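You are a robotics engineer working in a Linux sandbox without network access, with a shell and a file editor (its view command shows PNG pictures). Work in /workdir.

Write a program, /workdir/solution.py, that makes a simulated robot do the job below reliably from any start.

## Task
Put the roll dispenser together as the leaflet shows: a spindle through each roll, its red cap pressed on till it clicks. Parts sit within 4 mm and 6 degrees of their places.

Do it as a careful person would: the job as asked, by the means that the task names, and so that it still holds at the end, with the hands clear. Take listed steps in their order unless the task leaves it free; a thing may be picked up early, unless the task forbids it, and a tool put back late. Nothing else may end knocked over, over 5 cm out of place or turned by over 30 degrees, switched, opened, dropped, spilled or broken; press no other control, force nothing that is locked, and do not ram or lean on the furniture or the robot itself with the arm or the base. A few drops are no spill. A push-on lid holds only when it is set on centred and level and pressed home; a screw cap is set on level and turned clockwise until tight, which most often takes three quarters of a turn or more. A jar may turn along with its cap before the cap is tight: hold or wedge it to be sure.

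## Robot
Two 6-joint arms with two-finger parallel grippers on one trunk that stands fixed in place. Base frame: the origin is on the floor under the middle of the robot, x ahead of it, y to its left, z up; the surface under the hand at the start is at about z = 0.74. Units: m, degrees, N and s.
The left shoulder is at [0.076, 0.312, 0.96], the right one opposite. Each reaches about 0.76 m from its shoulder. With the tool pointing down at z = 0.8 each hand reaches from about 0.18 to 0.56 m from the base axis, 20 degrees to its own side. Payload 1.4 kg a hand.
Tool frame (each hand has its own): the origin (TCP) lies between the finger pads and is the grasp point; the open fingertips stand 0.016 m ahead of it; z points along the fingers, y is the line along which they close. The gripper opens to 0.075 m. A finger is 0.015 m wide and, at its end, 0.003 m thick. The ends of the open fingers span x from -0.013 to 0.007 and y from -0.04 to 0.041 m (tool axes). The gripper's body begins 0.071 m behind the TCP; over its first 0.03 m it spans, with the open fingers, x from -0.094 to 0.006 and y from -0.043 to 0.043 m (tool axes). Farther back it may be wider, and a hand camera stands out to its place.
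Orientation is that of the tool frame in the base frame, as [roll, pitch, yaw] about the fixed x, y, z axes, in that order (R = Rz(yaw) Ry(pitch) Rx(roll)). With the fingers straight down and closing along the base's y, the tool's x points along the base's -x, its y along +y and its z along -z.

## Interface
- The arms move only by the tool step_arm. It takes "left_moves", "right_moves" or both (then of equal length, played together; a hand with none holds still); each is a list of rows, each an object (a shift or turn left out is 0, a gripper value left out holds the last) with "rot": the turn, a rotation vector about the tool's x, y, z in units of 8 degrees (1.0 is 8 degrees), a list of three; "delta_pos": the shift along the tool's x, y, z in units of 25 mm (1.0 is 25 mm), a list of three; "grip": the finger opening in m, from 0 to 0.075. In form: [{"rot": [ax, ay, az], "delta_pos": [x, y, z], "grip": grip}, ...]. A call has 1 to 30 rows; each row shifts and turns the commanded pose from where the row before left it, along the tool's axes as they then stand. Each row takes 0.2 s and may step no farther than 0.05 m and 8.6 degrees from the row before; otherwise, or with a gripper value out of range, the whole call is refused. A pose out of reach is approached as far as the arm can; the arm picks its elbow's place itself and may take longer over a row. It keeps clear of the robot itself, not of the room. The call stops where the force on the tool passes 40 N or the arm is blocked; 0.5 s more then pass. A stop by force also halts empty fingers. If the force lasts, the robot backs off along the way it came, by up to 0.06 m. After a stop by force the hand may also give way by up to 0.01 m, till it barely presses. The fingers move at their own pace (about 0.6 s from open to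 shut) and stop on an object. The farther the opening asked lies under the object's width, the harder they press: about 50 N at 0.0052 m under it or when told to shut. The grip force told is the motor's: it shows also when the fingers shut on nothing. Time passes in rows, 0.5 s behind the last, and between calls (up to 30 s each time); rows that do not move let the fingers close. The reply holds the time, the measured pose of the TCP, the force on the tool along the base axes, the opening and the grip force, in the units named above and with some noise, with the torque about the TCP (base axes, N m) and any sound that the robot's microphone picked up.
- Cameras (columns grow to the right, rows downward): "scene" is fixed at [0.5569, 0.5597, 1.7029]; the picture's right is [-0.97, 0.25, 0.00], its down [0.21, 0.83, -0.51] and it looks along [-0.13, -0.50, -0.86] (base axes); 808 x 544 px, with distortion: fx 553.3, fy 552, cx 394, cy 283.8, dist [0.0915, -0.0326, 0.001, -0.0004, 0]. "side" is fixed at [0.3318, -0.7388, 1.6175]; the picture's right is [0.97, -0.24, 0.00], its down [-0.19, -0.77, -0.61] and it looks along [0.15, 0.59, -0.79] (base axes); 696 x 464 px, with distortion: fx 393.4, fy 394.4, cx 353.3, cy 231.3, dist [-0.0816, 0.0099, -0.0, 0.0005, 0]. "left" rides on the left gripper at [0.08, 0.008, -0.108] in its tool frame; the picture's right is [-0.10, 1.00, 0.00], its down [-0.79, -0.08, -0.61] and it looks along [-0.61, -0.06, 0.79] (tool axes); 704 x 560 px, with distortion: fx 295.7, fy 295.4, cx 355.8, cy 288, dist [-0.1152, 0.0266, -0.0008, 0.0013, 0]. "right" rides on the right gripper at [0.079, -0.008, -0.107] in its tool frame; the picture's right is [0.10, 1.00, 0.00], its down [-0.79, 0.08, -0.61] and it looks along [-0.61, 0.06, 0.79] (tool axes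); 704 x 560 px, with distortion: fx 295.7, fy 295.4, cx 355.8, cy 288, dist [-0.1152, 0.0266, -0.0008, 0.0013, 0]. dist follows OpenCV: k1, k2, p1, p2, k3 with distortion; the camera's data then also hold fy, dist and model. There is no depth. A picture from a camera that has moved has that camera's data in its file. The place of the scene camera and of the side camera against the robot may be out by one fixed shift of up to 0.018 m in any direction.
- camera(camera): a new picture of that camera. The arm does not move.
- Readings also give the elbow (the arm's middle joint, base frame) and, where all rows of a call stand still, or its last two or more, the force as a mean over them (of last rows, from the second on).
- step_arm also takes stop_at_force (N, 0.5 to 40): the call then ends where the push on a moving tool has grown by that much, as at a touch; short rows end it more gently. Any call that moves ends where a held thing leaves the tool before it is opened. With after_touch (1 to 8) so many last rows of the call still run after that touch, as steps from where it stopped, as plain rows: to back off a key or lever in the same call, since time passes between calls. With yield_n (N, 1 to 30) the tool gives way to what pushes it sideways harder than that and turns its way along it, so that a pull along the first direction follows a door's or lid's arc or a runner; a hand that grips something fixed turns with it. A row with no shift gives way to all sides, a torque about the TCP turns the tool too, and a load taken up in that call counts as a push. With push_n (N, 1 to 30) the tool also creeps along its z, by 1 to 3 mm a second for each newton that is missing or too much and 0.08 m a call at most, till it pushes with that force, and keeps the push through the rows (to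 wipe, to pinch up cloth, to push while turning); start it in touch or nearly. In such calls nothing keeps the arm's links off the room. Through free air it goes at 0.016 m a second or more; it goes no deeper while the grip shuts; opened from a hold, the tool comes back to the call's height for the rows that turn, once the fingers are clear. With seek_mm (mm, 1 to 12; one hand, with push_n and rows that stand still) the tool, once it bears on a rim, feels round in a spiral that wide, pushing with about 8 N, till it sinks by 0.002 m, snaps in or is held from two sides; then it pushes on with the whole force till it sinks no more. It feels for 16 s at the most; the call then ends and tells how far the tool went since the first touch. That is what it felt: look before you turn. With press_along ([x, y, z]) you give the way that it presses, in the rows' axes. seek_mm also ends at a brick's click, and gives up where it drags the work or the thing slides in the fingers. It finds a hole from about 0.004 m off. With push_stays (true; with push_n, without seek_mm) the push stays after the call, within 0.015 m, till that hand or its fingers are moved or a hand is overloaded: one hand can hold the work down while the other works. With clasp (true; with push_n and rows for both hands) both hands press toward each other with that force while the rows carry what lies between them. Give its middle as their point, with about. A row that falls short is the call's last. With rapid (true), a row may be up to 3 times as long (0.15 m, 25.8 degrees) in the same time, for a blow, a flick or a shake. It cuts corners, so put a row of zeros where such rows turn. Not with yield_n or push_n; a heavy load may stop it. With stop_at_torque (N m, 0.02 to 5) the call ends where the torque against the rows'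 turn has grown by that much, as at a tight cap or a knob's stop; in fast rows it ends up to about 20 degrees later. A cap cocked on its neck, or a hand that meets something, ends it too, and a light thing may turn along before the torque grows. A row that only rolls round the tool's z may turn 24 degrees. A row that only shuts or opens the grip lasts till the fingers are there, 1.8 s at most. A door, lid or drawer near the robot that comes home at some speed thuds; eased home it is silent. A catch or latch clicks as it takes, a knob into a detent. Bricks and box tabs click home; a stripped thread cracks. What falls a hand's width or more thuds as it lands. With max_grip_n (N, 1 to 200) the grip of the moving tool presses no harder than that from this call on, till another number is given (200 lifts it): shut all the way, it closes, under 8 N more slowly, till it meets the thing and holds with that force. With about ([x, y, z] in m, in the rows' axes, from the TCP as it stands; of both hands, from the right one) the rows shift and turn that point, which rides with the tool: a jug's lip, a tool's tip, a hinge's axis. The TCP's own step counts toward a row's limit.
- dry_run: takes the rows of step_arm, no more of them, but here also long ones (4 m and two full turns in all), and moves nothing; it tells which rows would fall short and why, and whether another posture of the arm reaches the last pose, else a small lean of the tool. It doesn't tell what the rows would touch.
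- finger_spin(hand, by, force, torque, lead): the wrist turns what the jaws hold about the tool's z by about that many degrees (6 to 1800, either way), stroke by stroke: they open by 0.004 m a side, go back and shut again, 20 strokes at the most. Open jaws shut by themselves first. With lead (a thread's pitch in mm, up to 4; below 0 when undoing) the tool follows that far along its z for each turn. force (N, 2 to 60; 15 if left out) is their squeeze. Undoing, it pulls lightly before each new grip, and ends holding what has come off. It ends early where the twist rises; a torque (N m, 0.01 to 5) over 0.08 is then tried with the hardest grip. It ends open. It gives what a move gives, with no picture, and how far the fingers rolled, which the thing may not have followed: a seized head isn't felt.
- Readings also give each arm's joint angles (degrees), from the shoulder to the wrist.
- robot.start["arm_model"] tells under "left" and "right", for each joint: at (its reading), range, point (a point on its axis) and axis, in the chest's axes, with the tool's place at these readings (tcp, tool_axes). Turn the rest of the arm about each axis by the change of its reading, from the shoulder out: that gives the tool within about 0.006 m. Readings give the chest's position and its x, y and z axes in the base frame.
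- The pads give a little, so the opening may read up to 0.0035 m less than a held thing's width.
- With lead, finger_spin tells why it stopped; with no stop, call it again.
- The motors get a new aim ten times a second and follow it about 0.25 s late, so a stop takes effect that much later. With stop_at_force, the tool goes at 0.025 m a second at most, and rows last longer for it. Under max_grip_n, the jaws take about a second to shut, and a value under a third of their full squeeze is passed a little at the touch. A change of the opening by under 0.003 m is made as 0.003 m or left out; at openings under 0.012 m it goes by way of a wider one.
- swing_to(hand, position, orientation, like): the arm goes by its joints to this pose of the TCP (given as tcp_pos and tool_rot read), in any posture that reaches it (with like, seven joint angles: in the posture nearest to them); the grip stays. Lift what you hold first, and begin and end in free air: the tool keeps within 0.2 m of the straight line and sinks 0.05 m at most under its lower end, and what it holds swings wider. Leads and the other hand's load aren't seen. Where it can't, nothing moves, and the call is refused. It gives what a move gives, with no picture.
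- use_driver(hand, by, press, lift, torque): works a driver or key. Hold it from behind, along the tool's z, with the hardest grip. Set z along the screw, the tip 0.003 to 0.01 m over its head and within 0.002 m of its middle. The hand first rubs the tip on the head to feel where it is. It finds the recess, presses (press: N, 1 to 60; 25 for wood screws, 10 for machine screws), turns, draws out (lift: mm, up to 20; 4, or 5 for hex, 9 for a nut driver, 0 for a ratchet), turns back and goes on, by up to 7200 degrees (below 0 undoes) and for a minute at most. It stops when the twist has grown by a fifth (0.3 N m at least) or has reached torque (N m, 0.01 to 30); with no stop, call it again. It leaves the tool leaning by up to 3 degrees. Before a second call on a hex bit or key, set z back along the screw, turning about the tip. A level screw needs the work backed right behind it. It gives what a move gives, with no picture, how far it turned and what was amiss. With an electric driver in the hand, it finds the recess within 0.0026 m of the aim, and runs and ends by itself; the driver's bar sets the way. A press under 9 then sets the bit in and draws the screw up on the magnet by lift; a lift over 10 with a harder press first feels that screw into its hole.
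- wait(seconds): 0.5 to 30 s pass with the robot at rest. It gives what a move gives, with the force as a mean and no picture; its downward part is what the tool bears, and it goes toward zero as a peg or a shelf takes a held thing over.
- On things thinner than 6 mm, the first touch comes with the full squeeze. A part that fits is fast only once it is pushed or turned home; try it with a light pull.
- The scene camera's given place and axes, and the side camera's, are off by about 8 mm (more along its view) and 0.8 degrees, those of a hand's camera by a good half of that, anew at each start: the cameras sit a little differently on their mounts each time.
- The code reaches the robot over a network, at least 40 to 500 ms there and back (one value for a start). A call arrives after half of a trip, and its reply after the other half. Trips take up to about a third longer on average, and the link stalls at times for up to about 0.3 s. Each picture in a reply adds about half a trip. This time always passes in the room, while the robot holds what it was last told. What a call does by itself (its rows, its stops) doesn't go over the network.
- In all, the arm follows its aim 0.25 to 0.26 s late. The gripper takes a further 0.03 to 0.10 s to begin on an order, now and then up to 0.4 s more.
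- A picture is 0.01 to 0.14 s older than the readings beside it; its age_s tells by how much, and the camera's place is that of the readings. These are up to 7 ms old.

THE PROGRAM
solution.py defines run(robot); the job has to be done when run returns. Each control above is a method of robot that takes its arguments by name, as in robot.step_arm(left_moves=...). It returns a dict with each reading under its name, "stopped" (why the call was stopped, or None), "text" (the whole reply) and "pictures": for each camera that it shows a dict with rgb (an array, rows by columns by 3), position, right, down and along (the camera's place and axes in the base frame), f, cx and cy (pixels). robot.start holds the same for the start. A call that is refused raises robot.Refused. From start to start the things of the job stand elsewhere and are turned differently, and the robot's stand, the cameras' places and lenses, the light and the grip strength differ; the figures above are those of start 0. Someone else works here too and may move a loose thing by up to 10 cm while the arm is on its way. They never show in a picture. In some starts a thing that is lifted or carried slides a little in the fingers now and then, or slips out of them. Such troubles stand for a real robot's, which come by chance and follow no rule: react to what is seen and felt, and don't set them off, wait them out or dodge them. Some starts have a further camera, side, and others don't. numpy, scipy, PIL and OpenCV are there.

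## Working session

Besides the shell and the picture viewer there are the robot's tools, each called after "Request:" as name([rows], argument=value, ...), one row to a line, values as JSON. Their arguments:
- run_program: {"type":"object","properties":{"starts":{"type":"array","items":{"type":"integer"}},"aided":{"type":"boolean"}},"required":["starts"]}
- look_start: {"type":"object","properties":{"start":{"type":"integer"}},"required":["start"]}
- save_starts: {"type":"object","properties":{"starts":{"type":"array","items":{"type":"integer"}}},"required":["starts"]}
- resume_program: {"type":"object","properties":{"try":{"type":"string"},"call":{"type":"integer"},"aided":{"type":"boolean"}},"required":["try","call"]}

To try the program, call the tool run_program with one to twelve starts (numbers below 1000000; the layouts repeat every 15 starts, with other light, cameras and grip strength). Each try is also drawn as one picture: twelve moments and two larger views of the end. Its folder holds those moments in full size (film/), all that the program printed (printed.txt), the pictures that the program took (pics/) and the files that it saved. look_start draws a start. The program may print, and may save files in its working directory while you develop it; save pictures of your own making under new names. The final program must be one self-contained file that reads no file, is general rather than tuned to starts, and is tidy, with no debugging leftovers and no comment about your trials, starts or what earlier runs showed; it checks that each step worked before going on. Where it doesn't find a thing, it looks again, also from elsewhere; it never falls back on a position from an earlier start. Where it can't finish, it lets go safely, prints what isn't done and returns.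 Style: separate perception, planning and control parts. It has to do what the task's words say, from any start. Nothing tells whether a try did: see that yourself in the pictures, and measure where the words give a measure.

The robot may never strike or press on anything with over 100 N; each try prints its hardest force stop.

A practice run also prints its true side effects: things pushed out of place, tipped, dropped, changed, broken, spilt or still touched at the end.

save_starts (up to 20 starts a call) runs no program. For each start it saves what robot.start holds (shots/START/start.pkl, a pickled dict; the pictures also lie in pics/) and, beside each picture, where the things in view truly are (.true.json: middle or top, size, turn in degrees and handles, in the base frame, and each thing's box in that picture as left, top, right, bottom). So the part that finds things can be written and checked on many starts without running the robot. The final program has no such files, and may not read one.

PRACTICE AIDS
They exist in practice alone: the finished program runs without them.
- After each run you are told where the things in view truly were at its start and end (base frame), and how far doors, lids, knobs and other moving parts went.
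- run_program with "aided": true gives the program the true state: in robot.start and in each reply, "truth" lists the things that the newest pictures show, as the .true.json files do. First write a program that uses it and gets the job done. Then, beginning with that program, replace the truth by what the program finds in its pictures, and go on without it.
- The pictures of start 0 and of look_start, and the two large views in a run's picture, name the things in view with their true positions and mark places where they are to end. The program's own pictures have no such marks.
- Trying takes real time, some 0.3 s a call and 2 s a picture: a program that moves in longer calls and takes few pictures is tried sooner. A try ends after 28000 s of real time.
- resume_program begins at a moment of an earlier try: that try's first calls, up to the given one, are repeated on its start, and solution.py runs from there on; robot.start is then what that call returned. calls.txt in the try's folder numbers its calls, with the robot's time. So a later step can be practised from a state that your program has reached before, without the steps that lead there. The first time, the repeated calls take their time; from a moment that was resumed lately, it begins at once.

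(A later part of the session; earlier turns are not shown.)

```bash
cd /workdir; cat src/f_eyes.py
```

```text
# ======================================================================================
# Perception: finding and following the things
# ======================================================================================
# Things that look like no other, and so can show where a camera stands.
LANDMARKS = ('frame', *ROLLS, 'bar')
# Parts of these larger things can be taken for the thing, so they have to be found first.
MISTAKABLE = {'white roll': ['frame'], 'bar': ['frame', 'rest'], **dict.fromkeys(SPINDLES, ['frame', 'rest', 'bar'])}
SEARCH_YAWS = {'leaflet': range(-140, -39, 2), **dict.fromkeys(('rest', *SPINDLES), range(0, 360, 4)),
               **dict.fromkeys(('frame', 'bar', *ROLLS), range(0, 180, 4)), **dict.fromkeys(CAPS, range(0, 180, 10))}
ENDS = ((-0.1, 0, 0), (0.1, 0, 0))
# What a picture shows: the things seen, those that should have been, which of those on the table
# lie where they were expected and which don't, and the belief that follows from it.
Findings = namedtuple('Findings', 'seen amiss unmoved moved outcome')


class Sweep:
    """Searches the whole table, as one picture shows it, for a shape's colours."""
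    STEP = 0.004
    XS, YS = np.arange(0.0, 1.1, STEP), np.arange(-1.1, 1.1, STEP)
    GRID = np.stack(np.meshgrid(XS, YS, [0.0], indexing='ij'), -1).reshape(-1, 3)

    def __init__(self, view, camera):
        self.view, self.to_camera, self.pixels = view, inverse(camera), {}
        blue = (self.layer(TABLE, BLUE) > 0).reshape(len(self.XS), -1).astype(np.uint8)
        top = self.GRID[cv2.morphologyEx(blue, cv2.MORPH_OPEN, np.ones((7, 7), np.uint8)).ravel() > 0, :2]
        self.low, self.high = (top.min(0), top.max(0)) if len(top) else (np.zeros(2), np.ones(2))
        low, high = np.maximum(self.low - 0.1, (0.12, -0.95)), np.minimum(self.high + 0.1, (0.9, 0.95))
        self.spots = np.flatnonzero(((self.GRID[:, :2] > low) & (self.GRID[:, :2] < high)).all(1))

    def layer(self, height, colour):
        """A plan of the colour at this height: 0.5 where it shows, -0.5 where not, 0 where hidden."""
        height = TABLE + round((height - TABLE) / 0.006) * 0.006
        if height not in self.pixels:
            self.pixels[height] = self.view.index(self.view.project(apply(self.to_camera, self.GRID + EZ * height)))
        return ((self.view.colours[colour] - 0.5) * self.view.open)[self.pixels[height]]

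    def offsets(self, points, yaw):
        cells = np.round(points @ turn(EZ * yaw).T / self.STEP).astype(int)
        return cells[:, 0] * len(self.YS) + cells[:, 1]

    @staticmethod
    def mean(layer, spots, offsets):
        return layer.take(spots + offsets[:, None], mode='clip').mean(0)

    def candidates(self, shape, lie, yaws, count=6):
        patches = [(apply(lie, points), colour) for points, colour in shape.patches]
        layers = [self.layer(points[:, 2].mean(), colour) for points, colour in patches]
        corners = apply(lie, np.vstack(shape.corners))
        low, high, main = corners.min(0) - 0.007, corners.max(0) + 0.007, patches[0][1]
        shares = lattice(*[np.linspace(0, 1, 7)] * 2, [0])
        ring = low + shares[(shares[:, :2] % 1 == 0).any(1)] * (high - low)
        around = np.minimum(self.layer(TABLE, main), self.layer(min(high[2] - 0.007, TABLE + 0.05), main))
        size = (high - low)[:2]
        stride = 2 if size.min() > 0.05 else 1
        spots = self.spots[(self.spots % len(self.YS) % stride == 0) & (self.spots // len(self.YS) % stride == 0)]
        found = []
        for yaw in yaws:
            offsets = [self.offsets(points, yaw) for points, _ in patches]
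            left = spots
            for pair in offsets[0][[[1, -2], [2, -1]]]:
                left = left[self.mean(layers[0], left, pair) > 0.1]
            inside = np.mean([self.mean(layer, left, o) for layer, o in zip(layers, offsets)], 0)
            score = 2 * inside if patches[-1][1] == BLUE else inside - self.mean(around, left, self.offsets(ring, yaw))
            found += [(score[k], left[k], yaw) for k in np.argsort(-score)[:30] if score[k] > 0.3]
        chosen = []
        for score, spot, yaw in sorted(found, reverse=True):
            if len(chosen) < count and all(norm(self.GRID[spot] - p) > np.clip(0.4 * size.min(), 0.025, 0.05) for p, _ in chosen):
                chosen.append((self.GRID[spot], yaw))
        return [flat_pose(*p, yaw) @ lie for p, yaw in chosen]


class Hunt:
    """Searches round a point for a long thing that may lie on others, by the edges that no known thing explains."""
    SHIFTS = lattice(*[np.arange(-0.16, 0.161, 0.005)] * 2, [0])

    def __init__(self, fitter, camera):
        self.fitter, self.to_camera, view = fitter, inverse(camera), fitter.view
        known = np.zeros_like(view.open)
        for shape, T in fitter.others:
            others = [other for other in fitter.others if other[1] is not T]
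            known[view.index(view.project(apply(T, Fitter(view, shape, others).visible(T).point)))] = 1
        self.strange = view.open * (1 - cv2.dilate(known, np.ones((5, 5), np.uint8)))
        slopes = [cv2.Sobel(view.contrast, cv2.CV_32F, 1 - k, k) / 8 for k in (0, 1)]
        angles = np.arange(12) * np.pi / 12
        across = np.array([norm(slopes[0] * np.cos(angle) + slopes[1] * np.sin(angle), axis=2) for angle in angles])
        clear = np.maximum(across - np.roll(across, 6, 0), 0) * self.strange
        self.edges = np.array([cv2.GaussianBlur(cv2.dilate(layer / (layer + 2), np.ones((3, 3))), (0, 0), 1.5) for layer in clear])

    def candidates(self, lies, count=8):
        view, found = self.fitter.view, []
        for lie in lies:
            T = self.to_camera @ lie
            edges = self.fitter.shape.outline(inverse(T)[:3, 3])
            edges = subset(edges, edges.outward.any(1))
            edges = subset(edges, self.fitter.random.permutation(len(edges.point))[:40])
            normals = self.fitter.laid(edges, T)[1]
            pixels = view.project(apply(T, edges.point) + self.SHIFTS[:, None] @ self.to_camera[:3, :3].T)
            bins = np.round(np.arctan2(normals[:, 1], normals[:, 0]) * 12 / np.pi).astype(int) % 12
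            inside, outside = (view.suits(pixels + way * normals, edges.colour) * view.shows(pixels) for way in (-3, 3))
            scores = (self.edges[(bins, *view.index(pixels))] + 0.4 * inside - 0.2 * outside).mean(1)
            found += [(scores[k], shifted(lie, self.SHIFTS[k])) for k in np.argsort(-scores)[:5]]
        chosen = []
        for _, T in sorted(found, key=lambda entry: -entry[0]):
            if len(chosen) < count and all(norm(apply(T, ENDS) - apply(other, ENDS), axis=1).max() > 0.03 for other in chosen):
                chosen.append(T)
        return chosen

    def is_new(self, T):
        """Whether most of the edges of the thing at this pose, in the camera's frame, are not those of known things."""
        pixels = self.fitter.view.project(apply(T, self.fitter.visible(T).point))
        return self.strange[self.fitter.view.index(pixels)].mean() > 0.45


class Eyes:
    """Brings each new picture into the belief."""

    def __init__(self, belief):
        self.belief = belief
        self.given_mount, self.table_tone, self.calibrated = {}, {}, set()
        self.absences = dict.fromkeys(THINGS, 0)

    def see(self, name, picture, tool=None, wanted=()):
        """Follows the known things, searches for the others, and returns those that it saw.

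        Where things aren't at their places, it first tries whether a wrong place of the camera explains that.
        A thing that is wanted or should show, and still isn't seen, is searched for, too.
        """
        belief, camera = self.belief, f'camera {name}'
        self.place_camera(name, picture, tool)
        view = View(picture, self.table_tone.get(name))
        self.table_tone[name] = view.table_tone
        if name in HANDS and name not in self.calibrated and not belief.load(name):
            self.calibrate(name, view)
        self.cover_robot(view, camera)
        before = belief.snapshot()
        findings = self.follow_all(view, camera, wanted)
        if len(findings.moved) >= 2 or self.is_astray(findings):
            belief.restore(before)
            self.realign(name, view)
            rival = self.follow_all(view, camera, wanted)
            if self.is_astray(findings) or len(rival.unmoved) >= len(findings.unmoved) + 2:
                findings = rival
        if self.is_astray(findings):
            belief.restore(before)
            return set()
        belief.restore(findings.outcome)
        seen, amiss = findings[:2]
        self.note_absences(view, camera, seen)
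        if belief.known() and min(self.doubt(thing, camera) for thing in belief.known()) > 0.015:
            return seen
        sweep = Sweep(view, belief.pose(camera))
        for thing in THINGS:
            sought = thing not in belief.parent or thing in amiss and belief.parent[thing] in (None, 'rest')
            if sought and (self.hunt if thing in belief.fallen - set(CAPS) else self.search)(thing, sweep, camera):
                seen.add(thing)
        if name == 'scene':
            belief.table_top = sweep.low, sweep.high
        for cap in seen.intersection(CAPS):
            if belief.parent[cap] is None:
                self.tell_ends(cap, view, camera)
        return seen

    def place_camera(self, name, picture, tool):
        belief, camera = self.belief, f'camera {name}'
        axes = np.c_[picture['right'], picture['down'], picture['along']]
        given = pose(picture['position'], Rotation.from_matrix(axes).as_matrix())
        if name not in HANDS:
            if not belief.knows(camera):
                belief.put(camera, None, given, spread(10, 0.8))
        elif name in self.given_mount:
            belief.set_reading(name, given @ inverse(self.given_mount[name]))
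        else:
            self.given_mount[name] = inverse(tool) @ given
            belief.put(camera, name, self.given_mount[name], spread(4.5, 0.4))

    def calibrate(self, hand, view):
        belief, camera = self.belief, f'camera {hand}'
        sighting = Fitter(view, FingerEdges(belief.opening[hand])).fit(*belief.expected(hand, camera), spread(0.3, 0.3))
        if sighting and sighting.matched > 0.7:
            belief.learn(hand, camera, sighting)
            self.calibrated.add(hand)

    def cover_robot(self, view, camera):
        belief = self.belief
        to_camera = inverse(belief.pose(camera))
        for corners in mount_shape().corners:
            view.cover(apply(to_camera, lattice(*np.linspace(corners.min(0), corners.max(0), 8).T)))
        for hand in HANDS:
            own = camera == f'camera {hand}'
            for corners in belief.gripper(hand).corners[:-1 if own else None]:
                points = np.vstack([corners, (corners[:, None] + corners).reshape(-1, 3) / 2])
                view.cover(apply(to_camera @ belief.pose(hand), points))
            if not own:
                centres = belief.balls(hand, belief.joints(hand))
                balls = apply(to_camera, centres[:, None] + ARM_RADIUS * unit(lattice(*[(-1, 0, 1)] * 3)))
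                for pair in zip(balls, balls[1:]):
                    view.cover(np.vstack(pair))

    def fitter(self, thing, view, camera, shape=None):
        """Given a shape for the thing with all that it bears, that hides nothing of it."""
        belief = self.belief
        to_camera = inverse(belief.pose(camera))
        others = [name for name in belief.known() if name != thing and not (shape and belief.parent[name] == thing)]
        return Fitter(view, shape or belief.shapes[thing], [(belief.shapes[name], to_camera @ belief.pose(name)) for name in others])

    def whole_shape(self, thing):
        """The frame moves with the parts on it; the rest is searched for once, while the spindles lie on it."""
        belief = self.belief
        parts = [(belief.shapes[name], belief.local[name]) for name in belief.children(thing)]
        return rest_shape(True) if thing == 'rest' else Assembly(belief.shapes[thing], parts)

    def doubt(self, thing, camera):
        return np.sqrt(np.trace(self.belief.expected(thing, camera)[1][:3, :3]))

    def follow_all(self, view, camera, wanted):
        belief, seen = self.belief, {}
        things = [thing for thing in belief.known() if self.is_in_view(thing, view, camera)]
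        due = [thing for thing in things if thing != 'rest' and (thing in wanted or self.should_show(thing, view, camera))]

        def rank(thing):
            if thing not in LANDMARKS:
                return 1 + (thing in ('leaflet', 'rest'))
            sighting = self.sight(thing, view, camera, False)
            return -sighting.matched ** 2 * sighting.share * (1.5 if thing == 'frame' else 1) if sighting else 0
        things.sort(key=rank)
        for may_have_moved, thing in itertools.product((False, True), things):
            if thing not in seen and belief.knows(thing) and (seen or thing in LANDMARKS or self.doubt(thing, camera) < 0.012):
                if self.follow(thing, view, camera, may_have_moved):
                    seen[thing] = may_have_moved
        loose = {thing for thing in (*seen, *due) if belief.parent[thing] is None and thing != 'leaflet'}
        moved = {thing for thing in loose if seen.get(thing, True)}
        return Findings(set(seen), set(due) - set(seen), loose - moved, moved, belief.snapshot())

    def realign(self, name, view):
        """Doubts the camera's place, and finds it roughly by fitting all things as one shape."""
        belief, camera = self.belief, f'camera {name}'
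        belief.loosen(*((f'joints {name}', np.eye(6) * (1.2 * DEG) ** 2) if name in HANDS else (camera, spread(6, 0.6))))
        first, *others = [thing for thing in belief.known() if thing not in ('leaflet', 'rest') and belief.parent[thing] not in HANDS]
        scene = Assembly(belief.shapes[first], [(belief.shapes[thing], belief.relative(thing, first)[0]) for thing in others])
        sighting = Fitter(view, scene).fit(*belief.expected(first, camera), spread(2, 0.4))
        if sighting and sighting.matched > 0.55:
            belief.learn(first, camera, sighting)

    @staticmethod
    def is_astray(findings):
        """Where most things fail to show, the camera's place is wrong rather than theirs."""
        return len(findings.amiss & {*ROLLS, *CAPS}) > max(1, len(findings.seen & {'frame', *ROLLS, *CAPS}))

    def is_in_view(self, thing, view, camera):
        belief = self.belief
        if belief.parent[thing] in HANDS:
            return thing not in SPINDLES or camera != f'camera {belief.parent[thing]}'
        points = np.vstack([points for points, _ in belief.shapes[thing].patches])
        return view.shows(view.project(apply(belief.relative(thing, camera)[0], points))).any()

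    def sight(self, thing, view, camera, may_have_moved):
        """A believable sighting of a known thing near its place, or None."""
        belief = self.belief
        expected, cov = belief.expected(thing, camera)
        axes = twist_turn((inverse(belief.pose(camera)) @ belief.pose(belief.parent[thing]))[:3, :3])
        fitter = self.fitter(thing, view, camera, self.whole_shape(thing) if may_have_moved and thing == 'frame' else None)
        sighting = fitter.fit(expected, cov + axes @ belief.play(thing, may_have_moved) @ axes.T, self.floor(thing))
        strict = may_have_moved or belief.parent[thing] not in HANDS and self.doubt(thing, camera) > 0.01
        return sighting if self.believable(sighting, strict) else None

    def follow(self, thing, view, camera, may_have_moved):
        """Returns whether it saw the thing; a poor match at the old place yields to a good one nearby."""
        belief = self.belief
        sighting = self.sight(thing, view, camera, may_have_moved)
        if sighting is None:
            return False
        if not may_have_moved and belief.parent[thing] is None and thing in LANDMARKS and sighting.matched < 0.72:
            rival = self.sight(thing, view, camera, True)
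            if rival and rival.matched > sighting.matched + 0.1 and norm((rival.pose - sighting.pose)[:3, 3]) > 0.004:
                return False
        play = belief.play(thing, may_have_moved)
        belief.loosen(thing, play)
        if belief.surprise(thing, camera, sighting) > 22:
            belief.loosen(thing, -play)
            return False
        belief.learn(thing, camera, sighting)
        return True

    @staticmethod
    def believable(sighting, strict):
        if sighting is None or sighting.coloured < (0.35 if sighting.matched > 0.8 else 0.55) or sighting.ends < 0.46:
            return False
        if strict:
            return sighting.matched > 0.64 and sighting.count >= 30 and sighting.share > 0.4
        return sighting.matched > 0.5 and sighting.count >= 20

    @staticmethod
    def floor(thing):
        """The least error of a sighting; the leaflet's sheet is only roughly known."""
        return spread(6, 1.5) if thing == 'leaflet' else spread(0.25, 0.1)

    def should_show(self, thing, view, camera):
        points = apply(self.belief.relative(thing, camera)[0], self.belief.shapes[thing].patches[0][0])
        return self.fitter(thing, view, camera).in_plain_view(points).mean() > 0.7

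    def note_absences(self, view, camera, seen):
        """Forgets a thing whose place shows empty; a part on the frame only after several such pictures."""
        belief = self.belief
        for thing in belief.known():
            parent = belief.parent.get(thing)
            if thing in seen:
                self.absences[thing] = 0
            elif belief.knows(thing) and thing != 'rest' and (parent in (None, 'rest') or parent in seen):
                self.absences[thing] += self.is_gone(thing, view, camera)
                if self.absences[thing] > (2 if parent == 'frame' else 0):
                    self.absences[thing] = 0
                    belief.forget(thing)

    def is_gone(self, thing, view, camera):
        """Whether a thing's place lies in plain view and shows neither its colour nor its edges."""
        fitter, (expected, cov) = self.fitter(thing, view, camera), self.belief.expected(thing, camera)
        deviation = np.sqrt(np.diag(cov)[:3])
        points, colour = fitter.shape.patches[0]
        points = apply(expected, points)
        plain = fitter.in_plain_view(points)
        if norm(deviation) > 0.02 or plain.mean() < 0.5:
            return False
        shifts = lattice((-2, -1, 0, 1, 2), (-2, -1, 0, 1, 2), [0]) * deviation
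        if view.suits(view.project(points[plain] + shifts[:, None]), colour).mean(1).max() > 0.45:
            return False
        sighting = fitter.fit(expected, cov)
        return sighting is not None and sighting.matched < 0.7

    def places(self, thing, sweep):
        """Groups of poses at which a thing may lie, the likeliest first."""
        belief = self.belief
        if not all(map(belief.knows, MISTAKABLE.get(thing, ()))):
            return
        lies = [stance(thing)]
        if thing in SPINDLES:
            yield from ([T] for T in belief.pose('rest') @ REST_SLOTS if not self.is_taken(thing, T, False))
            lies.append(pose(EZ * TABLE) @ REST_SLOTS[1])
        quarters = 4 if thing in ('frame', *CAPS) else 1
        for k, lie in enumerate(lies):
            for place in sweep.candidates(self.whole_shape(thing), lie, np.array(SEARCH_YAWS[thing]) * DEG):
                if not self.is_taken(thing, place, k == 0):
                    yield [nudged(place, np.r_[0, 0, 0, EZ * quarter * np.pi / 2]) for quarter in range(quarters)]

    def search(self, thing, sweep, camera):
        belief, before = self.belief, self.belief.snapshot()
        for group in self.places(thing, sweep):
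            found = [self.try_place(thing, T, sweep.view, camera) for T in group]
            if any(found):
                sighting, T = max(filter(None, found), key=lambda entry: entry[0].evidence)
                belief.forget(thing)
                belief.put(thing, None, T, lying(60, 30))
                belief.learn(thing, camera, sighting)
                for spindle, slot in zip(SPINDLES, REST_SLOTS) if thing == 'rest' else ():
                    belief.put(spindle, 'rest', slot, spread((2, 0.7, 0.7), 0.3))
                return True
        belief.restore(before)
        return False

    def try_place(self, thing, T, view, camera):
        """A good sighting near a pose on the table, and that pose bettered; or None."""
        belief = self.belief
        for _ in range(2):
            belief.put(thing, None, T, lying(8, 20 if thing in CAPS else 5))
            fitter = self.fitter(thing, view, camera, self.whole_shape(thing))
            sighting = fitter.fit(*self.around(thing, camera), self.floor(thing))
            if sighting is None or sighting.matched < 0.35:
                return None
            seen = belief.pose(camera) @ sighting.pose
            T = nudged(T, twist_between(T, seen) * (1, 1, 0, 0, 0, 1))
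            least = 0.64 if thing in ('frame', 'rest') else 0.7
            if self.believable(sighting, True) and sighting.matched > least and sighting.matched * sighting.share > 0.42:
                whole = thing not in ('rest', *SPINDLES) or fitter.shows_patch(sighting.pose, 1)
                return (sighting, T) if whole and not self.is_taken(thing, seen, T[2, 3] < stance(thing)[2, 3] + 0.005) else None
        return None

    def hunt(self, thing, sweep, camera):
        """The same for a long thing that has fallen, and may lie anyhow."""
        belief, before = self.belief, self.belief.snapshot()
        belief.forget(thing)
        hunt, middle = Hunt(self.fitter(thing, sweep.view, camera), belief.pose(camera)), belief.lost_at[thing]
        yaws = np.arange(0, 360 if thing in SPINDLES else 180, 5) * DEG
        lies = flat_pose(*middle[:2], stance(thing)[2, 3] + 0.02, yaws)
        places = hunt.candidates(lies) + sweep.candidates(belief.shapes[thing], stance(thing), yaws, 3)
        found = [entry for T in places if (entry := self.try_fallen(thing, T, hunt, camera))]
        if not found:
            belief.restore(before)
            return False
        sighting, T = max(found, key=lambda entry: entry[0].evidence)
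        belief.put(thing, None, T, 4 * tumbled(T))
        belief.learn(thing, camera, sighting)
        return True

    def try_fallen(self, thing, T, hunt, camera):
        belief = self.belief
        for least in (0.3, 0.45, 0.68):
            belief.put(thing, None, T, tumbled(T))
            sighting = hunt.fitter.fit(*self.around(thing, camera))
            if sighting is None or sighting.matched < least:
                return None
            T = belief.pose(camera) @ sighting.pose
            if sighting.matched > 0.8:
                break
        whole = thing not in SPINDLES or hunt.fitter.shows_patch(sighting.pose, 1)
        low = -0.02 < T[2, 3] - stance(thing)[2, 3] < 0.09
        return (sighting, T) if whole and low and self.believable(sighting, True) and hunt.is_new(sighting.pose) else None

    def around(self, thing, camera):
        """The pose to fit a candidate from: its place in the picture is known, its tilt and distance less so."""
        expected, cov = self.belief.expected(thing, camera)
        ray = unit(expected[:3, 3])
        across = np.c_[np.eye(3) - np.outer(ray, ray), np.zeros((3, 3))]
        cov = cov - cov @ across.T @ np.linalg.solve(across @ cov @ across.T + np.eye(3) * 0.008 ** 2, across @ cov)
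        return expected, cov

    def is_taken(self, thing, T, on_table=True):
        """Whether another thing fills that place or, for a thing that is to lie on the table, the room under it."""
        belief = self.belief
        points = apply(T, belief.shapes[thing].patches[0][0])
        levels = [points, points * (1, 1, 0) + EZ * (TABLE + 0.004)] if on_table else [points]
        others = [name for name in belief.known() if thing not in (name, belief.parent[name]) and (on_table or name != 'rest')]
        return any((belief.shapes[name].distance(apply(inverse(belief.pose(name)), level)) < 0.006).mean() > 0.4
                   for name in others for level in levels)

    def tell_ends(self, cap, view, camera):
        """The bore is darker than the rim round it; the closed end is even."""
        belief = self.belief
        T = belief.relative(cap, camera)[0]
        slant = -unit(T[:3, 3]) @ T[:3, 0]
        bore_size = abs(slant) * 0.012 * view.focus[0] / T[2, 3]
        ring = np.array([turn(EX * angle) @ EY for angle in np.arange(12) * np.pi / 6])
        middle, rim = (apply(T, EX * np.sign(slant) * CAP_HALF + ring * radius) for radius in (0.002, 0.01))
        if bore_size > 3.5 and self.fitter(cap, view, camera).in_plain_view(middle).all():
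            ratio = np.median(view.redness(view.project(middle))) / np.median(view.redness(view.project(rim)))
            vote = (ramp(ratio, 0.85, 0.72) - 0.7 * ramp(ratio, 0.86, 0.94)) * ramp(bore_size, 3, 8)
            belief.mouth_votes[cap] += vote * np.sign(slant)
            if belief.mouth_votes[cap] < 0:
                belief.mouth_votes[cap] *= -1
                belief.local[cap] = belief.local[cap] @ HALF_TURN
```

```bash
cd /workdir; cat src/g_plan.py
```

```text
# ======================================================================================
# Planning: clearance and ways through the air
# ======================================================================================
FAR = 0.03
HAND_BALLS = ((-0.044, 0, -0.08), (0.06, 0, -0.11))


@functools.lru_cache(maxsize=None)
def hand_skin():
    """Points on the shut hand, the way that each goes as it opens, and the margin that each keeps."""
    shape = gripper_shape(20)
    fine, coarse = shape.skin(5 * MM), shape.skin(16 * MM)
    points = np.vstack([fine[fine[:, 2] > -0.025], coarse[coarse[:, 2] <= -0.025]])
    points = np.vstack([points[shape.distance(points) > -1 * MM], WRIST_IN_TOOL])
    way = np.outer(np.sign(points[:, 1]) * (points[:, 2] > -0.06), EY / 2)
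    return points - 0.02 * way, way, np.r_[0.007 * ramp(-points[:-1, 2], 0.0, 0.07), 0.055]


@functools.lru_cache(maxsize=None)
def thing_skin(shape):
    return shape.skin(0.016 if min(shape.high - shape.low) > 0.05 else 0.01)


class Space:
    """The table, the known things and the other arm at each of the given postures, as obstacles for one hand."""

    def __init__(self, belief, hand, skip=(), postures=()):
        self.belief, self.hand, other = belief, hand, OTHER[hand]
        solids = [(belief.shapes[name], belief.pose(name), 0.015 if name == 'leaflet' else 0.0)
                  for name in belief.known() if name not in skip and belief.parent[name] != hand]
        solids.append((mount_shape(), np.eye(4), 0.0))
        solids += [(belief.gripper(other), belief.tool_at(other, q), 0.008) for q in postures]
        self.arm = np.reshape([belief.balls(other, q) for q in postures], (-1, 3))
        self.hands = np.reshape([apply(belief.tool_at(other, q), HAND_BALLS) for q in postures], (-1, 3))
        self.solids = [(shape, inverse(T), margin) for shape, T, margin in solids]
        boxes = np.array([apply(T, lattice(*zip(s.low - margin, s.high + margin))) for s, T, margin in solids])
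        self.lows, self.highs = boxes.min(1), boxes.max(1)

    def gaps(self, poses, points, margins=0.0, table=1.0, far=FAR):
        """For each pose, how far its points stay from everything (far at most); table scales the height."""
        poses = np.reshape(poses, (-1, 4, 4))
        world = poses[:, :3, :3] @ points.T + poses[:, :3, 3:]
        margins = np.broadcast_to(margins, len(points))
        gaps = np.minimum((world[:, 2] - TABLE - margins).min(1) * table, far)
        low, high = world - margins - far, world + margins + far
        overlap = (low.min((0, 2)) < self.highs) & (high.max((0, 2)) > self.lows)
        for k in np.flatnonzero(overlap.all(1)):
            shape, back, margin = self.solids[k]
            near = ((low < self.highs[k, :, None]) & (high > self.lows[k, :, None])).all(1) & (gaps[:, None] > 0)
            which, point = np.nonzero(near)
            if len(which):
                np.minimum.at(gaps, which, shape.distance(apply(back, world[which, :, point])) - margins[point] - margin)
        for centre in self.arm:
            if norm(np.clip(centre, low.min((0, 2)), high.max((0, 2))) - centre) < ARM_RADIUS:
                gaps = np.minimum(gaps, (norm(world - centre[:, None], axis=1) - margins).min(1) - ARM_RADIUS - 0.01)
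        return gaps

    def hand_gaps(self, tools, opening, table=1.0, far=FAR):
        points, way, margins = hand_skin()
        return self.gaps(tools, points + opening * way, margins, table, far)

    def moving_gaps(self, joints, opening):
        """The same at these joint angles, for the hand, what it holds, and its arm against the other one."""
        belief, load = self.belief, self.belief.load(self.hand)
        tools = np.array([belief.tool_at(self.hand, q) for q in joints])
        gaps = self.hand_gaps(tools, opening)
        if load:
            gaps = np.minimum(gaps, self.gaps(tools @ belief.local[load], thing_skin(belief.shapes[load])))
        arms = np.array([belief.balls(self.hand, q) for q in joints])
        apart = norm(arms[:, :, None] - np.vstack([self.arm, self.hands]), axis=3).min((1, 2), initial=1.0)
        return np.minimum(gaps, apart - 2 * ARM_RADIUS - 0.01)


def joint_line(a, b, step=4 * DEG):
    return np.linspace(a, b, int(np.abs((b - a) * (1.3, 1.3, 1, 1, 1, 0.7)).max() / step) + 2)[1:]


def plan_way(belief, hand, goal, opening):
    """Joint angles to go through toward the goal, over the things; None if there is no clear way."""
    space, start = Space(belief, hand, postures=[belief.joints(OTHER[hand])]), belief.joints(hand)

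    def raised(q, angle):
        q = q + np.array([0, -1.2, 0.2, 1, 0, 0]) * angle * DEG
        q[3] = min(q[3], JOINT_HIGH[3] - 3 * DEG + belief.local[f'joints {hand}'][3])
        return q
    ends, best = space.moving_gaps([start, goal], opening), (-np.inf, None)
    if ends[1] < min(ends[0], 0):
        return None
    for up, down in sorted(itertools.product((0, 3, 6, 10, 16, 26), repeat=2), key=sum):
        corners = [start] + [raised(q, angle) for q, angle in ((start, up), (goal, down)) if angle] + [goal]
        way = np.vstack([joint_line(a, b) for a, b in zip(corners, corners[1:])])
        steps = np.arange(len(way))
        needed = np.minimum(np.minimum(ends[0] + 2 * MM * steps, ends[1] + 2 * MM * steps[::-1]) - 3 * MM, 0.025)
        found = space.moving_gaps(way, opening)
        if (found >= needed).all():
            return corners[1:]
        if (found >= np.minimum(needed, 0.008)).all() and (found - needed).min() > best[0]:
            best = (found - needed).min(), corners[1:]
    return best[1]


def plan_view(belief, hands, targets, rays, distances, postures=()):
    """A hand and a pose of its tool from which its camera sees the targets, the first along one of the rays."""
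    rolls = np.array([turn(EZ * roll * DEG) for roll in range(0, 360, 20)])
    aims = np.array([facing(unit((u, v, 1))).T for u, v in ((0, -0.5), (0, -0.25), (0.5, -0.45), (-0.5, -0.45))])
    turns = (np.array([facing(ray) for ray in rays])[:, None, None] @ rolls[:, None] @ aims).reshape(len(rays), -1, 3, 3)
    cameras = np.tile(np.eye(4), (len(distances), *turns.shape[:2], 1, 1))
    cameras[..., :3, :3] = turns
    cameras[..., :3, 3] = targets[0] - np.multiply.outer(distances, rays)[:, :, None]
    cameras = cameras.reshape(-1, 4, 4)
    points = (targets - cameras[:, None, :3, 3]) @ cameras[:, :3, :3]
    u, v = np.abs(points[..., 0] / points[..., 2]), points[..., 1] / points[..., 2]
    hidden = (points[..., 2] < 0.05) | (u > 1.05) | (v < -0.9) | (v > np.maximum(u - 0.5, -0.2))
    entries = []
    for hand in hands:
        tools = cameras @ inverse(belief.local[f'camera {hand}'])
        q, room = belief.joints_for(hand, tools)
        costs = 6 * hidden.mean(1) + 2 * ramp(room, 12 * DEG, 2 * DEG) + 0.5 * norm(q - belief.joints(hand), axis=1)
        space = Space(belief, hand, postures=postures)
        for k in [k for k in np.argsort(costs) if room[k] > 2 * DEG][:150]:
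            if space.moving_gaps([q[k]], OPEN)[0] > 0.025:
                entries.append((costs[k], hand, tools[k]))
                break
    return min(entries, key=lambda entry: entry[0])[1:] if entries else None


def facing(ray):
    """A rotation that turns z into the ray."""
    side = unit(np.cross(ray, EX if abs(ray[0]) < 0.8 else EY))
    return np.c_[side, np.cross(ray, side), ray]


def downward(azimuths, tilts):
    """Rays that slant down by these tilts from the vertical, toward these azimuths."""
    return np.array([turn(EZ * azimuth) @ turn(EY * -tilt * DEG) @ -EZ for azimuth in azimuths for tilt in tilts])


# ======================================================================================
# Planning: grasps
# ======================================================================================
def grasp_pose(along, pitch, flip, depth):
    """The tool in the frame of a long thing that it takes from above; the pitch leans it toward +x."""
    R = turn(EY * pitch) @ turn(EZ * np.pi * flip) @ TOOL_DOWN
    return pose(EX * along - R[:, 2] * depth, R)


def backed(tool, distance):
    """The tool drawn back along its fingers."""
    return tool @ pose(EZ * -distance)


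HOVER = 0.065
# One end of a transfer: its choices, each a row of poses of the thing (the first is where the fingers
# close or open), what each choice costs, the fingers' opening, and what may be touched.
Station = namedtuple('Station', 'places costs opening skip')
Grasps = namedtuple('Grasps', 'poses costs')
Choice = namedtuple('Choice', 'cost hand grasp picks')


def tools_at(station, grasps):
    """Tool poses by grasp, choice and step; the last two steps lead away along the fingers."""
    tools = station.places @ np.reshape(grasps, (-1, 1, 1, 4, 4))
    return np.concatenate([tools, backed(tools[:, :, :1], 0.03), backed(tools[:, :, :1], HOVER)], 2)


def reach_costs(belief, hand, tools, leeway):
    room = belief.joints_for(hand, tools)[1].min(-1) + leeway * 2.5 * DEG
    return np.where(room > 2 * DEG, 2 * ramp(room, 10 * DEG, 2 * DEG) ** 2, np.inf)


def cheapest(space, station, tools, costs, limit, leeway):
    """The cost and number of the station's best choice, with its clearance counted in."""
    best, order = (np.inf, None), np.argsort(costs)
    for batch in np.split(order, range(6, len(order), 6)):
        batch = batch[costs[batch] < min(limit, best[0] - 0.5)]
        if not len(batch):
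            break
        gaps = space.hand_gaps(tools[batch, 0], station.opening, 2.5, 0.008) + leeway * 2 * MM
        for k, gap in sorted(zip(batch, gaps), key=lambda entry: costs[entry[0]] + narrowness(entry[1])):
            if costs[k] + narrowness(gap) < min(limit, best[0]):
                gap = min(gap, space.hand_gaps(tools[k, 1:], station.opening, 2.5, 0.008).min() + leeway * 2 * MM)
                best = min(best, (costs[k] + narrowness(gap), k), key=lambda entry: entry[0])
    return best


def narrowness(gap):
    return 3 * ramp(gap, 6.5 * MM, 1.5 * MM) ** 2 if gap > 1.5 * MM else np.inf


def choose_grasp(belief, hands, grasps, stations, leeway=False, enough=8):
    """The hand, the grasp and the choice at each station that cost the least together, or None.

    With leeway, the margins that a first plan keeps may be used up.
    """
    entries, best = [], Choice(np.inf, None, None, None)
    tools = [tools_at(station, grasps.poses) for station in stations]
    for hand in hands:
        costs = [station.costs + reach_costs(belief, hand, T, leeway) for station, T in zip(stations, tools)]
        spaces = [Space(belief, hand, station.skip) for station in stations]
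        bounds = grasps.costs + sum(c.min(1) for c in costs)
        entries += [(bounds[g], g, hand, costs, spaces) for g in np.flatnonzero(np.isfinite(bounds))]
    for total, g, hand, costs, spaces in sorted(entries, key=lambda entry: entry[0])[:80]:
        enough -= best.hand is not None
        if total >= best.cost - 0.1 or enough < 0:
            break
        picks = []
        for station, T, c, space in zip(stations, tools, costs, spaces):
            if total < best.cost:
                total -= c[g].min()
                cost, k = cheapest(space, station, T[g], c[g], best.cost - total, leeway)
                total, picks = total + cost, picks + [k]
        if total < best.cost:
            best = Choice(total, hand, grasps.poses[g], picks)
    return best if best.hand else None


def one_grasp(grasp):
    return Grasps(grasp[None], np.zeros(1))


def keep_grasp(belief, hand, grasp, stations):
    return choose_grasp(belief, [hand], one_grasp(grasp), stations, leeway=True)


def grasps_of(alongs, pitches, depth, along_unit=30):
    """All grasps at these places (mm) and pitches (degrees); those in the middle and upright cost least."""
    table = lattice(alongs, pitches, (0, 1))
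    poses = np.array([grasp_pose(along * MM, pitch * DEG, flip, depth) for along, pitch, flip in table])
    return Grasps(poses, (table[:, 0] / along_unit) ** 2 + (table[:, 1] / 30) ** 2)


def usual_grasps(grasps):
    """The cheapest grasp of each orientation."""
    poses = grasps.poses[np.argsort(grasps.costs)]
    return poses[np.sort(np.unique(poses[:, :3, :3].round(3) + 0.0, axis=0, return_index=True)[1])]


def round_station(rows, costs, opening, skip, most_lean, lifts=(0,)):
    """Any of these rows of poses, with the hand leaning sideways by up to so many degrees, if need be a little high."""
    table = lattice(range(len(rows)), np.linspace(-1, 1, 2 * (most_lean // 6) + 1) * most_lean, lifts)
    places = [shifted(np.array(rows[int(k)]) @ spun(EX * lean * DEG), EZ * lift * MM) for k, lean, lift in table]
    costs = np.array(costs)[table[:, 0].astype(int)] + 2 * (table[:, 1] / max(most_lean, 1)) ** 2 + (table[:, 2] / 4) ** 2
    return Station(np.array(places), costs, opening, skip)


def upright_grasp(local):
    """The tool as seen from the round thing in it, rolled about the thing's axis till it stands above."""
    grasp = inverse(local)
    return spun(EX * -np.arctan2(grasp[1, 2], -grasp[2, 2])) @ grasp
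```

```bash
cd /workdir; cat src/h_work.py
```

```text
# ======================================================================================
# Planning: how each part is held, and where it goes
# ======================================================================================
SPINDLE_STOP, SPINDLE_HOME, SPINDLE_START, CAP_HOME, CAP_START = 0.002, 0.004, 0.258, -0.127, -0.152
BAR_SEAT = pose((0, PEG_ROW, PLATE_TOP + 0.011))
ABOVE = 0.05
Hold = namedtuple('Hold', 'width opening force')
HOLDS = {'frame': Hold(0.008, 0.03, 200), 'bar': Hold(0.02, 0.036, 200),
         **dict.fromkeys(ROLLS, Hold(0.044, 0.058, 20)), **dict.fromkeys(SPINDLES + CAPS, Hold(0.027, 0.044, 200))}


def end_grasps(side, table):
    """Grasps of a knob or cap in which the fingers point toward the frame but stay off its wall."""
    poses = [grasp_pose(side * along * MM, side * pitch * DEG, flip, 0.006) for along, pitch, flip, _ in table]
    return Grasps(np.array(poses), np.array(table)[:, 3])


def wall_grasps():
    """The frame is drawn by the tooth of a wall that is nearest to its middle."""
    grasps = grasps_of([0], range(-30, 31, 10), 0.0)
    teeth = [pose((side * 0.109, -0.008, 0.04), turn(EZ * np.pi / 2)) for side in (1, -1)]
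    return Grasps(np.vstack([tooth @ grasps.poses for tooth in teeth]), np.tile(grasps.costs, 2))


KNOB_GRASPS = end_grasps(1, [(125.5, 25, 0, 0), (130, 33, 1, 0.3), (124.5, 16, 0, 0.2), (128, 40, 1, 0.6),
                             (124, 6, 0, 0.5), (124.5, -5, 0, 0.9), (126.5, 33, 0, 1)])
CAP_GRASPS = end_grasps(-1, [(2, 33, 1, 0), (6, 33, 0, 0.3), (1.5, 22, 1, 0.3), (4, 40, 0, 0.6),
                             (1.5, 10, 1, 0.7), (1.5, -2, 1, 1.2), (2.5, 42, 1, 1.3)])
# The hands and grasps that fit a part, and the wider choice of grasps that serves to shift it.
FITTING = {'frame': (HANDS, wall_grasps()), 'bar': (HANDS, grasps_of((-25, 0, 25), range(-27, 28, 9), 0.012)),
           **dict.fromkeys(ROLLS, (HANDS, grasps_of(range(-30, 31, 15), range(-36, 37, 9), 0.008))),
           **dict.fromkeys(SPINDLES, (['right'], KNOB_GRASPS)), **dict.fromkeys(CAPS, (['left'], CAP_GRASPS))}
SHIFTING = {'bar': grasps_of(range(-80, 81, 20), range(-45, 46, 9), 0.009, 40),
            **dict.fromkeys(ROLLS, grasps_of(range(-80, 81, 20), range(-45, 46, 9), 0.008)),
            **dict.fromkeys(SPINDLES, grasps_of([123], range(-36, 37, 9), 0.006, 200)),
            **dict.fromkeys(CAPS, grasps_of([0], range(-45, 46, 9), 0.006))}


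def on_axis(cradle, x=0.0, up=0.0):
    """A pose on a cradle's axis, in the frame's own axes."""
    return pose((x, CRADLES[cradle], AXIS_HEIGHT + up))


def spindle_pose(cradle, x, knob_up, tip_up):
    """The same for a spindle whose two ends ride so much above the axis."""
    slope = (knob_up - tip_up) / (KNOB_FACE + SPINDLE_HALF)
    return on_axis(cradle, x, tip_up + slope * SPINDLE_HALF) @ spun(EY * -slope)


def with_tip_moved(spindle, shift):
    """A spindle's pose, swung about its knob."""
    knob = apply(spindle, EX * KNOB_FACE)
    return pose(knob) @ spun(np.cross(shift, EX) / (KNOB_FACE + SPINDLE_HALF)) @ pose(-knob) @ spindle


def pick_station(belief, name):
    """Where a thing lies now; the bar can be taken a little askew, as the jaws then square it."""
    most_lean = 0 if name == 'frame' else 18 if name == 'bar' else 42
    opening = 0.053 if name in ROLLS and belief.parent[name] == 'frame' else HOLDS[name].opening
    lifts = (0,) if most_lean == 0 else (0, 3, 6, 9) if name in ROLLS else (0, 3, 6) if name == 'bar' else (0, 2, 4)
    return round_station([[levelled(belief.pose(name))]], [0], opening, (), most_lean, lifts)


def seat_station(belief, name, seat):
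    """A roll or the bar is lowered onto its seat in the frame, either way round."""
    places = [belief.pose('frame') @ seat @ way_round for way_round in BOTH_WAYS]
    opening, most_lean = (0.026, 0) if name == 'bar' else (0.053, 42)
    return round_station([[T, shifted(T, EZ * ABOVE)] for T in places], [0, 0], opening, (name,), most_lean)


# A spindle's way, from home back to where it sets out: its x, and how far its tip rides above the axis.
# The tip enters the near slot high, sinks to its bottom to meet the roll's core, and rises for the far slot.
LANE_STOPS = np.array([(4, 0.5), (13, 4), (22, 5.5), (41, 5.5), (110, 3), (170, 1), (213, -1),
                       (227, -2), (239, -2.5), (239, 8.5), (258, 8.5)]) * MM
Lane = namedtuple('Lane', 'home past_far_slot in_far_slot before_far_slot deep midway entered at_core sunk in_slot start raised')


def lane_station(belief, name, cradle):
    """The poses of that way; the knob rides high where it has to."""
    frame, rows, costs = belief.pose('frame'), [], []
    space = Space(belief, 'right', (name, 'frame', *ROLLS))
    for rise in (0, 1, 2):
        knob_ups = np.interp(LANE_STOPS[:, 0], (0.01, 0.04, 0.16), (0.001, 0.002 + 0.002 * rise, 0.002 + 0.007 * rise))
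        row = [frame @ spindle_pose(cradle, x, knob_up, tip_up) for (x, tip_up), knob_up in zip(LANE_STOPS, knob_ups)]
        rows.append(row + [shifted(row[-1], EZ * 0.035)])
        costs.append(0.3 * rise + narrowness(space.gaps(row, thing_skin(belief.shapes[name])).min()))
    return round_station(rows, costs, 0.042, (name,), 30)


def cap_station(belief, name, cradle):
    places = [belief.pose('frame') @ on_axis(cradle, x, up) for x, up in ((CAP_HOME, 0), (CAP_START, 0), (CAP_START, 0.03))]
    return round_station([places], [0], 0.042, (name, belief.seated(SPINDLES, cradle)), 30)


def plan_hook(belief, name):
    """A hand, and the two poses between which its shut fingers draw a long thing nearer."""
    bar, radius = levelled(belief.pose(name)), belief.shapes[name].high[1] / MM
    bar = bar if bar[:2, 1] @ (bar[:2, 3] - shoulder('left' if bar[1, 3] > 0 else 'right')[:2]) > 0 else bar @ HALF_TURN
    table = lattice((-70, 0, 70), radius + np.arange(8, 33, 4), (-6, -2, 2, 5), range(20, 56, 5), (0, 15, 165, 180, 195, 345))
    poses = [pose(np.array([x, y, z]) * MM) @ pose(R=turn(EX * lean * DEG) @ turn(EZ * spin * DEG) @ TOOL_DOWN)
             @ pose(EZ * -0.016) for x, y, z, lean, spin in table]
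    clear = Space(belief, 'right').hand_gaps(bar @ poses, 0.0, far=0.008) > 2 * MM
    grasps = Grasps(np.array(poses)[clear], (table[:, 1] / 20 + table[:, 2] / 4 + table[:, 3] / 30)[clear])
    row = [bar @ pose(EY * -way) for way in (0, 0.04, 0.075)]
    choice = choose_grasp(belief, HANDS, grasps, [Station(np.array([row]), np.zeros(1), 0.0, (name,))])
    return choice and (choice.hand, row[0] @ choice.grasp, row[-1] @ choice.grasp)


# ======================================================================================
# Planning: room to work in
# ======================================================================================
# Areas in the frame's own axes (middle, half size): under the frame, at the spindles' way in,
# along all of their lane, and where the caps are pressed on.
FOOTPRINT = (0.0, 0.0), (0.113, 0.104)
GATE = (0.143, 0.016), (0.03, 0.088)
LANE = (0.265, 0.016), (0.152, 0.088)
CAP_SIDE = (-0.185, 0.016), (0.075, 0.088)
LEANS = (-22, -11, 0, 11, 22)
Slide = namedtuple('Slide', 'cost way in_the_way')


def outside(areas, sites, points):
    """How far points stay outside the areas of a frame at one site or at many."""
    local = (points[..., :2] - sites[..., None, :2, 3]) @ sites[..., :2, :2]
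    return np.min([(np.abs(local - middle) - half).max(-1) for middle, half in areas], 0)


def inside_table(belief, points):
    low, high = belief.table_top
    return np.minimum(points[..., :2] - low, high - points[..., :2]).min(-1)


def ground_plan(belief, names):
    points = np.vstack([apply(belief.pose(name), thing_skin(belief.shapes[name])) for name in names] + [np.zeros((1, 3))])
    points = points[points[:, 2] < TABLE + 0.12]
    return points[np.unique(np.round(points[:, :2] / 0.012), axis=0, return_index=True)[1]]


def lying_about(belief, names):
    return [name for name in names if belief.knows(name) and belief.parent[name] is None]


def fixtures(belief):
    """What stays where it is: the leaflet, the rest and the spindles on it."""
    return lying_about(belief, ('leaflet', 'rest')) + belief.children('rest')


def frame_gaps(belief, sites, names):
    """How far the things stay from a frame at each of the sites."""
    return outside([FOOTPRINT], sites, ground_plan(belief, names)).min(-1)


def edge_gaps(belief, sites):
    """How far its corners stay inside the table's edge and in front of the robot's platform."""
    corners = np.swapaxes(sites[..., :3, :3] @ lattice((-0.113, 0.113), (-0.104, 0.104), [0]).T + sites[..., :3, 3:], -1, -2)
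    return np.minimum(inside_table(belief, corners) + 0.025, corners[..., 0] - 0.165).min(-1)


def in_lanes(belief, sites, name):
    """Whether a thing lies where the spindles or the caps come in."""
    return (outside([LANE, CAP_SIDE], sites, ground_plan(belief, [name])).min(-1) < 0.015) & (name not in ROLLS)


def loose_things(belief):
    return lying_about(belief, (*ROLLS, *SPINDLES, *CAPS, 'bar'))


def rooms_along(belief, hands, rows, grasps, leans=LEANS):
    """The joints' least room along rows of poses, for each hand and grasp, at the lean that suits it best."""
    tools = np.array([[spun(EX * lean * DEG) @ grasp for grasp in grasps] for lean in leans])
    slant = 18 * DEG * (1 + tools[:, :, 2, 2])
    return np.concatenate([(belief.joints_for(hand, rows[..., None, None, :, :] @ tools)[1].min(-3) - slant).max(-2)
                           for hand in hands], -1)


def fitting_rooms(belief, name, sites):
    """The same for fitting a part: by site of the frame, by cradle that it may go to, and by hand and grasp."""
    if name in SPINDLES + CAPS:
        xs = (CAP_HOME, CAP_START) if name in CAPS else (SPINDLE_HOME, 0.09, 0.18, SPINDLE_START)
        rows = [[on_axis(cradle, x, 0.01) for x in xs] for cradle in (0, 2)]
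    else:
        seat = BAR_SEAT if name == 'bar' else on_axis(ROLLS.index(name))
        rows = [[seat, shifted(seat, EZ * HOVER)]]
    hands, grasps = FITTING[name]
    return rooms_along(belief, hands, sites[:, None, None] @ rows, usual_grasps(grasps), LEANS if name in SPINDLES + CAPS else [0])


def work_costs(belief, sites):
    """How near to their limits the joints come at each site of the frame, and how many parts need two grasps."""
    rooms, costs = [], np.zeros(len(sites))
    for names in (SPINDLES, CAPS, ['bar'], ROLLS[:1]):
        hands, grasps = FITTING[names[0]]
        fits = fitting_rooms(belief, names[0], sites)
        rooms.append(fits.max(2).min(1))
        for name in filter(belief.knows, names):
            picks = rooms_along(belief, hands, belief.pose(name)[None], usual_grasps(grasps))
            costs += 0.8 * ramp(np.minimum(fits, picks).max(2), 7 * DEG, 0).mean(1)
    room = np.min(rooms, 0)
    return np.where(room > DEG, costs + 4 * ramp(room, 14 * DEG, DEG) ** 2, np.inf)


def site_costs(belief, sites):
    """What speaks against doing the job at each site: the table's edge, fixtures, and the arms' reach."""
    fixed = ground_plan(belief, fixtures(belief))
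    gap, gate, lane = (outside(areas, sites, fixed).min(1) for areas in ([FOOTPRINT], [GATE, CAP_SIDE], [LANE]))
    gap = np.minimum(gap, edge_gaps(belief, sites))
    costs = 3 * ramp(gap, 0.045, 0.015) ** 2 + 3 * ramp(gate, 0.05, 0.0) ** 2 + ramp(lane, 0.025, 0.0)
    costs[(gap < 0.015) | (gate < 0)] = np.inf
    for batch in np.array_split(np.flatnonzero(np.isfinite(costs)), 10):
        costs[batch] += work_costs(belief, sites[batch])
    return costs + 0.3 * sum(in_lanes(belief, sites, name) for name in loose_things(belief))


def plan_slide(belief, site):
    """The best way to slide the frame to a site, round a corner if need be, and what has to be shifted first."""
    start = belief.pose('frame')
    short = wrap(heading(site) - heading(start))
    angles = [short] + [short - np.copysign(2 * np.pi, short)] * bool(abs(short) > 120 * DEG)
    table = lattice(*[np.arange(-3, 4) * 0.035] * 2, (0.05, 0.5, 0.95), angles)
    corners = np.c_[(start[:2, 3] + site[:2, 3]) / 2 + table[:, :2], table[:, 2] * table[:, 3]]
    ends = np.c_[np.tile(site[:2, 3], (len(table), 1)), table[:, 3]]
    states = np.concatenate([np.linspace(np.r_[start[:2, 3], 0], corners, 11), np.linspace(corners, ends, 11)[1:]])
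    ways = flat_pose(states[..., 0], states[..., 1], TABLE, heading(start) + states[..., 2])

    def judged(gaps, least):
        return (gaps < min(gaps[0, 0] - 3 * MM, least)).any(0), 2 * (ramp(gaps, 0.035, 0.01) ** 2).mean(0)
    blocked, costs = judged(np.minimum(frame_gaps(belief, ways, fixtures(belief)), edge_gaps(belief, ways)), 0.014)
    costs += np.where(blocked, np.inf, 1.5 * norm(np.diff(states, axis=0) * (1, 1, 0.1), axis=2).sum(0))
    hits = {}
    for name in loose_things(belief):
        hits[name], tight = judged(frame_gaps(belief, ways, [name]), 0.02)
        costs += np.where(hits[name], 0.7, tight)
    best = np.argmin(costs)
    return Slide(costs[best], ways[:, best], [name for name in hits if hits[name][best]])


def slide_station(slide):
    """All of a slide or, where no one grasp can follow it that far, its first part."""
    rows = [slide.way[np.linspace(last, 0, 21).round().astype(int)] for last in (20, 15, 11, 7)]
    costs = np.array([0, 3, 3.5, 4]) + (0 if np.isfinite(slide.cost) else np.inf)
    return Station(np.array(rows), costs, HOLDS['frame'].opening, ('frame', *slide.in_the_way))


def choose_site(belief):
    """Where the frame had best stand, so that one hand can work at each of its ends."""
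    now = belief.pose('frame')
    x, y, yaw = lattice(range(320, 531, 15), range(-260, 381, 20), range(-120, -59, 6)).T
    sites = np.vstack([[now], flat_pose(x * MM, y * MM, TABLE, yaw * DEG)])
    costs = site_costs(belief, sites)
    guesses = costs + 1.5 * norm(sites[:, :2, 3] - now[:2, 3], axis=1)
    guesses += 0.7 * sum(frame_gaps(belief, sites, [name]) < 0.02 for name in loose_things(belief))
    tried, best = [], (costs[0] - 0.4, now)
    for k in np.argsort(guesses):
        if guesses[k] >= best[0] or len(tried) > 15:
            break
        if all(norm(sites[k, :2, 3] - place) > 0.025 for place in tried):
            tried.append(sites[k, :2, 3])
            slide = plan_slide(belief, sites[k])
            stations = [pick_station(belief, 'frame')._replace(skip=slide.in_the_way), slide_station(slide)]
            if costs[k] + slide.cost < best[0] and choose_grasp(belief, *FITTING['frame'], stations):
                best = costs[k] + slide.cost, sites[k]
    return best[1]


def free_spots(belief, name, sites):
    """Poses of a thing on the table that are clear of the work at the frame's sites, and their room."""
    shape = belief.shapes[name]
    x, y, yaw = lattice(range(250, 581, 30), range(-600, 601, 30), range(0, 360, 30)).T
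    spots = flat_pose(x * MM, y * MM, 0, yaw * DEG) @ stance(name)
    axis = spots[:, None, :3, 3] + spots[:, None, :3, 0] * np.linspace(shape.low[0], shape.high[0], 9)[:, None]
    others = ground_plan(belief, [other for other in belief.known() if other != name and belief.parent[other] not in HANDS])
    gaps = [cKDTree(others[:, :2]).query(axis[..., :2])[0], inside_table(belief, axis) - 0.01, axis[..., 0] - 0.18]
    gaps += [outside([FOOTPRINT], site, axis) - 0.015 for site in sites]
    for area, parts in ((LANE, SPINDLES), (GATE, CAPS), (CAP_SIDE, CAPS)):
        if name not in ROLLS and any(belief.parent.get(part) != 'frame' for part in parts):
            gaps.append(outside([area], sites[-1], axis))
    gap = np.min(gaps, (0, 2)) - shape.high[1]
    return spots[gap > 0.024], gap[gap > 0.024]


def spot_station(belief, name, sites, targets=()):
    """The best free spots to which a thing can be brought, and from which it can go on to the frame.

    The frame is to stand at the last of the sites; the targets, where known, are the thing's stations there.
    """
    def linked(hands, grasps, elsewhere):
        rooms = [rooms_along(belief, hands, spots[:, None], backed(grasps, way), [0]) for way in (0, HOVER)]
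        return np.min(rooms, 0) - 5 * np.maximum(min(elsewhere.max(), 7 * DEG) - elsewhere, 0)
    now, (spots, gap) = belief.pose(name), free_spots(belief, name, sites)
    if belief.parent[name] in HANDS:
        there = linked([belief.parent[name]], upright_grasp(belief.local[name])[None], np.zeros(1))
    else:
        grasps = usual_grasps(SHIFTING[name])
        there = linked(HANDS, grasps, rooms_along(belief, HANDS, levelled(now)[None], grasps))
    hands, grasps = FITTING[name][0], usual_grasps(FITTING[name][1])
    fits = fitting_rooms(belief, name, sites[-1][None])[0].min(0)
    if targets:
        choices = [choose_grasp(belief, [hand], one_grasp(grasp), targets) for hand in hands for grasp in grasps]
        fits = np.array([(8 - choice.cost if choice else -20) * DEG for choice in choices])
    onward = linked(hands, grasps, fits)
    way = norm(spots[:, :2, 3] - now[:2, 3], axis=1)
    costs = 2 * ramp(gap, 0.06, 0.024) ** 2 + 1.5 * way + 3 * (way < 0.06) * (spots[:, :3, 0] @ now[:3, 0] > 0.9)
    costs += 2 * ramp(onward.max(1), 14 * DEG, 0) ** 2 + 10 * ramp(onward.max(1), 2 * DEG, -30 * DEG)
    order = np.argsort(costs + 12 * ramp(there.max(1), 6 * DEG, -10 * DEG))
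    yaws = np.arctan2(spots[order, 1, 0], spots[order, 0, 0]).round(2)
    best = order[sorted({*range(16), *(k for yaw in set(yaws) for k in np.flatnonzero(yaws == yaw)[:2])})]
    tools = spots[best] @ grasps[onward[best].argmax(1) % len(grasps)]
    tight = ramp(Space(belief, hands[0], (name,)).hand_gaps(tools, HOLDS[name].opening, 9), 0.012, 0.002)
    rows = [[spots[k], shifted(spots[k], EZ * ABOVE)] for k in best]
    return round_station(rows, costs[best] + 5 * tight, HOLDS[name].opening, (name,), 0 if name == 'bar' else 18)
```

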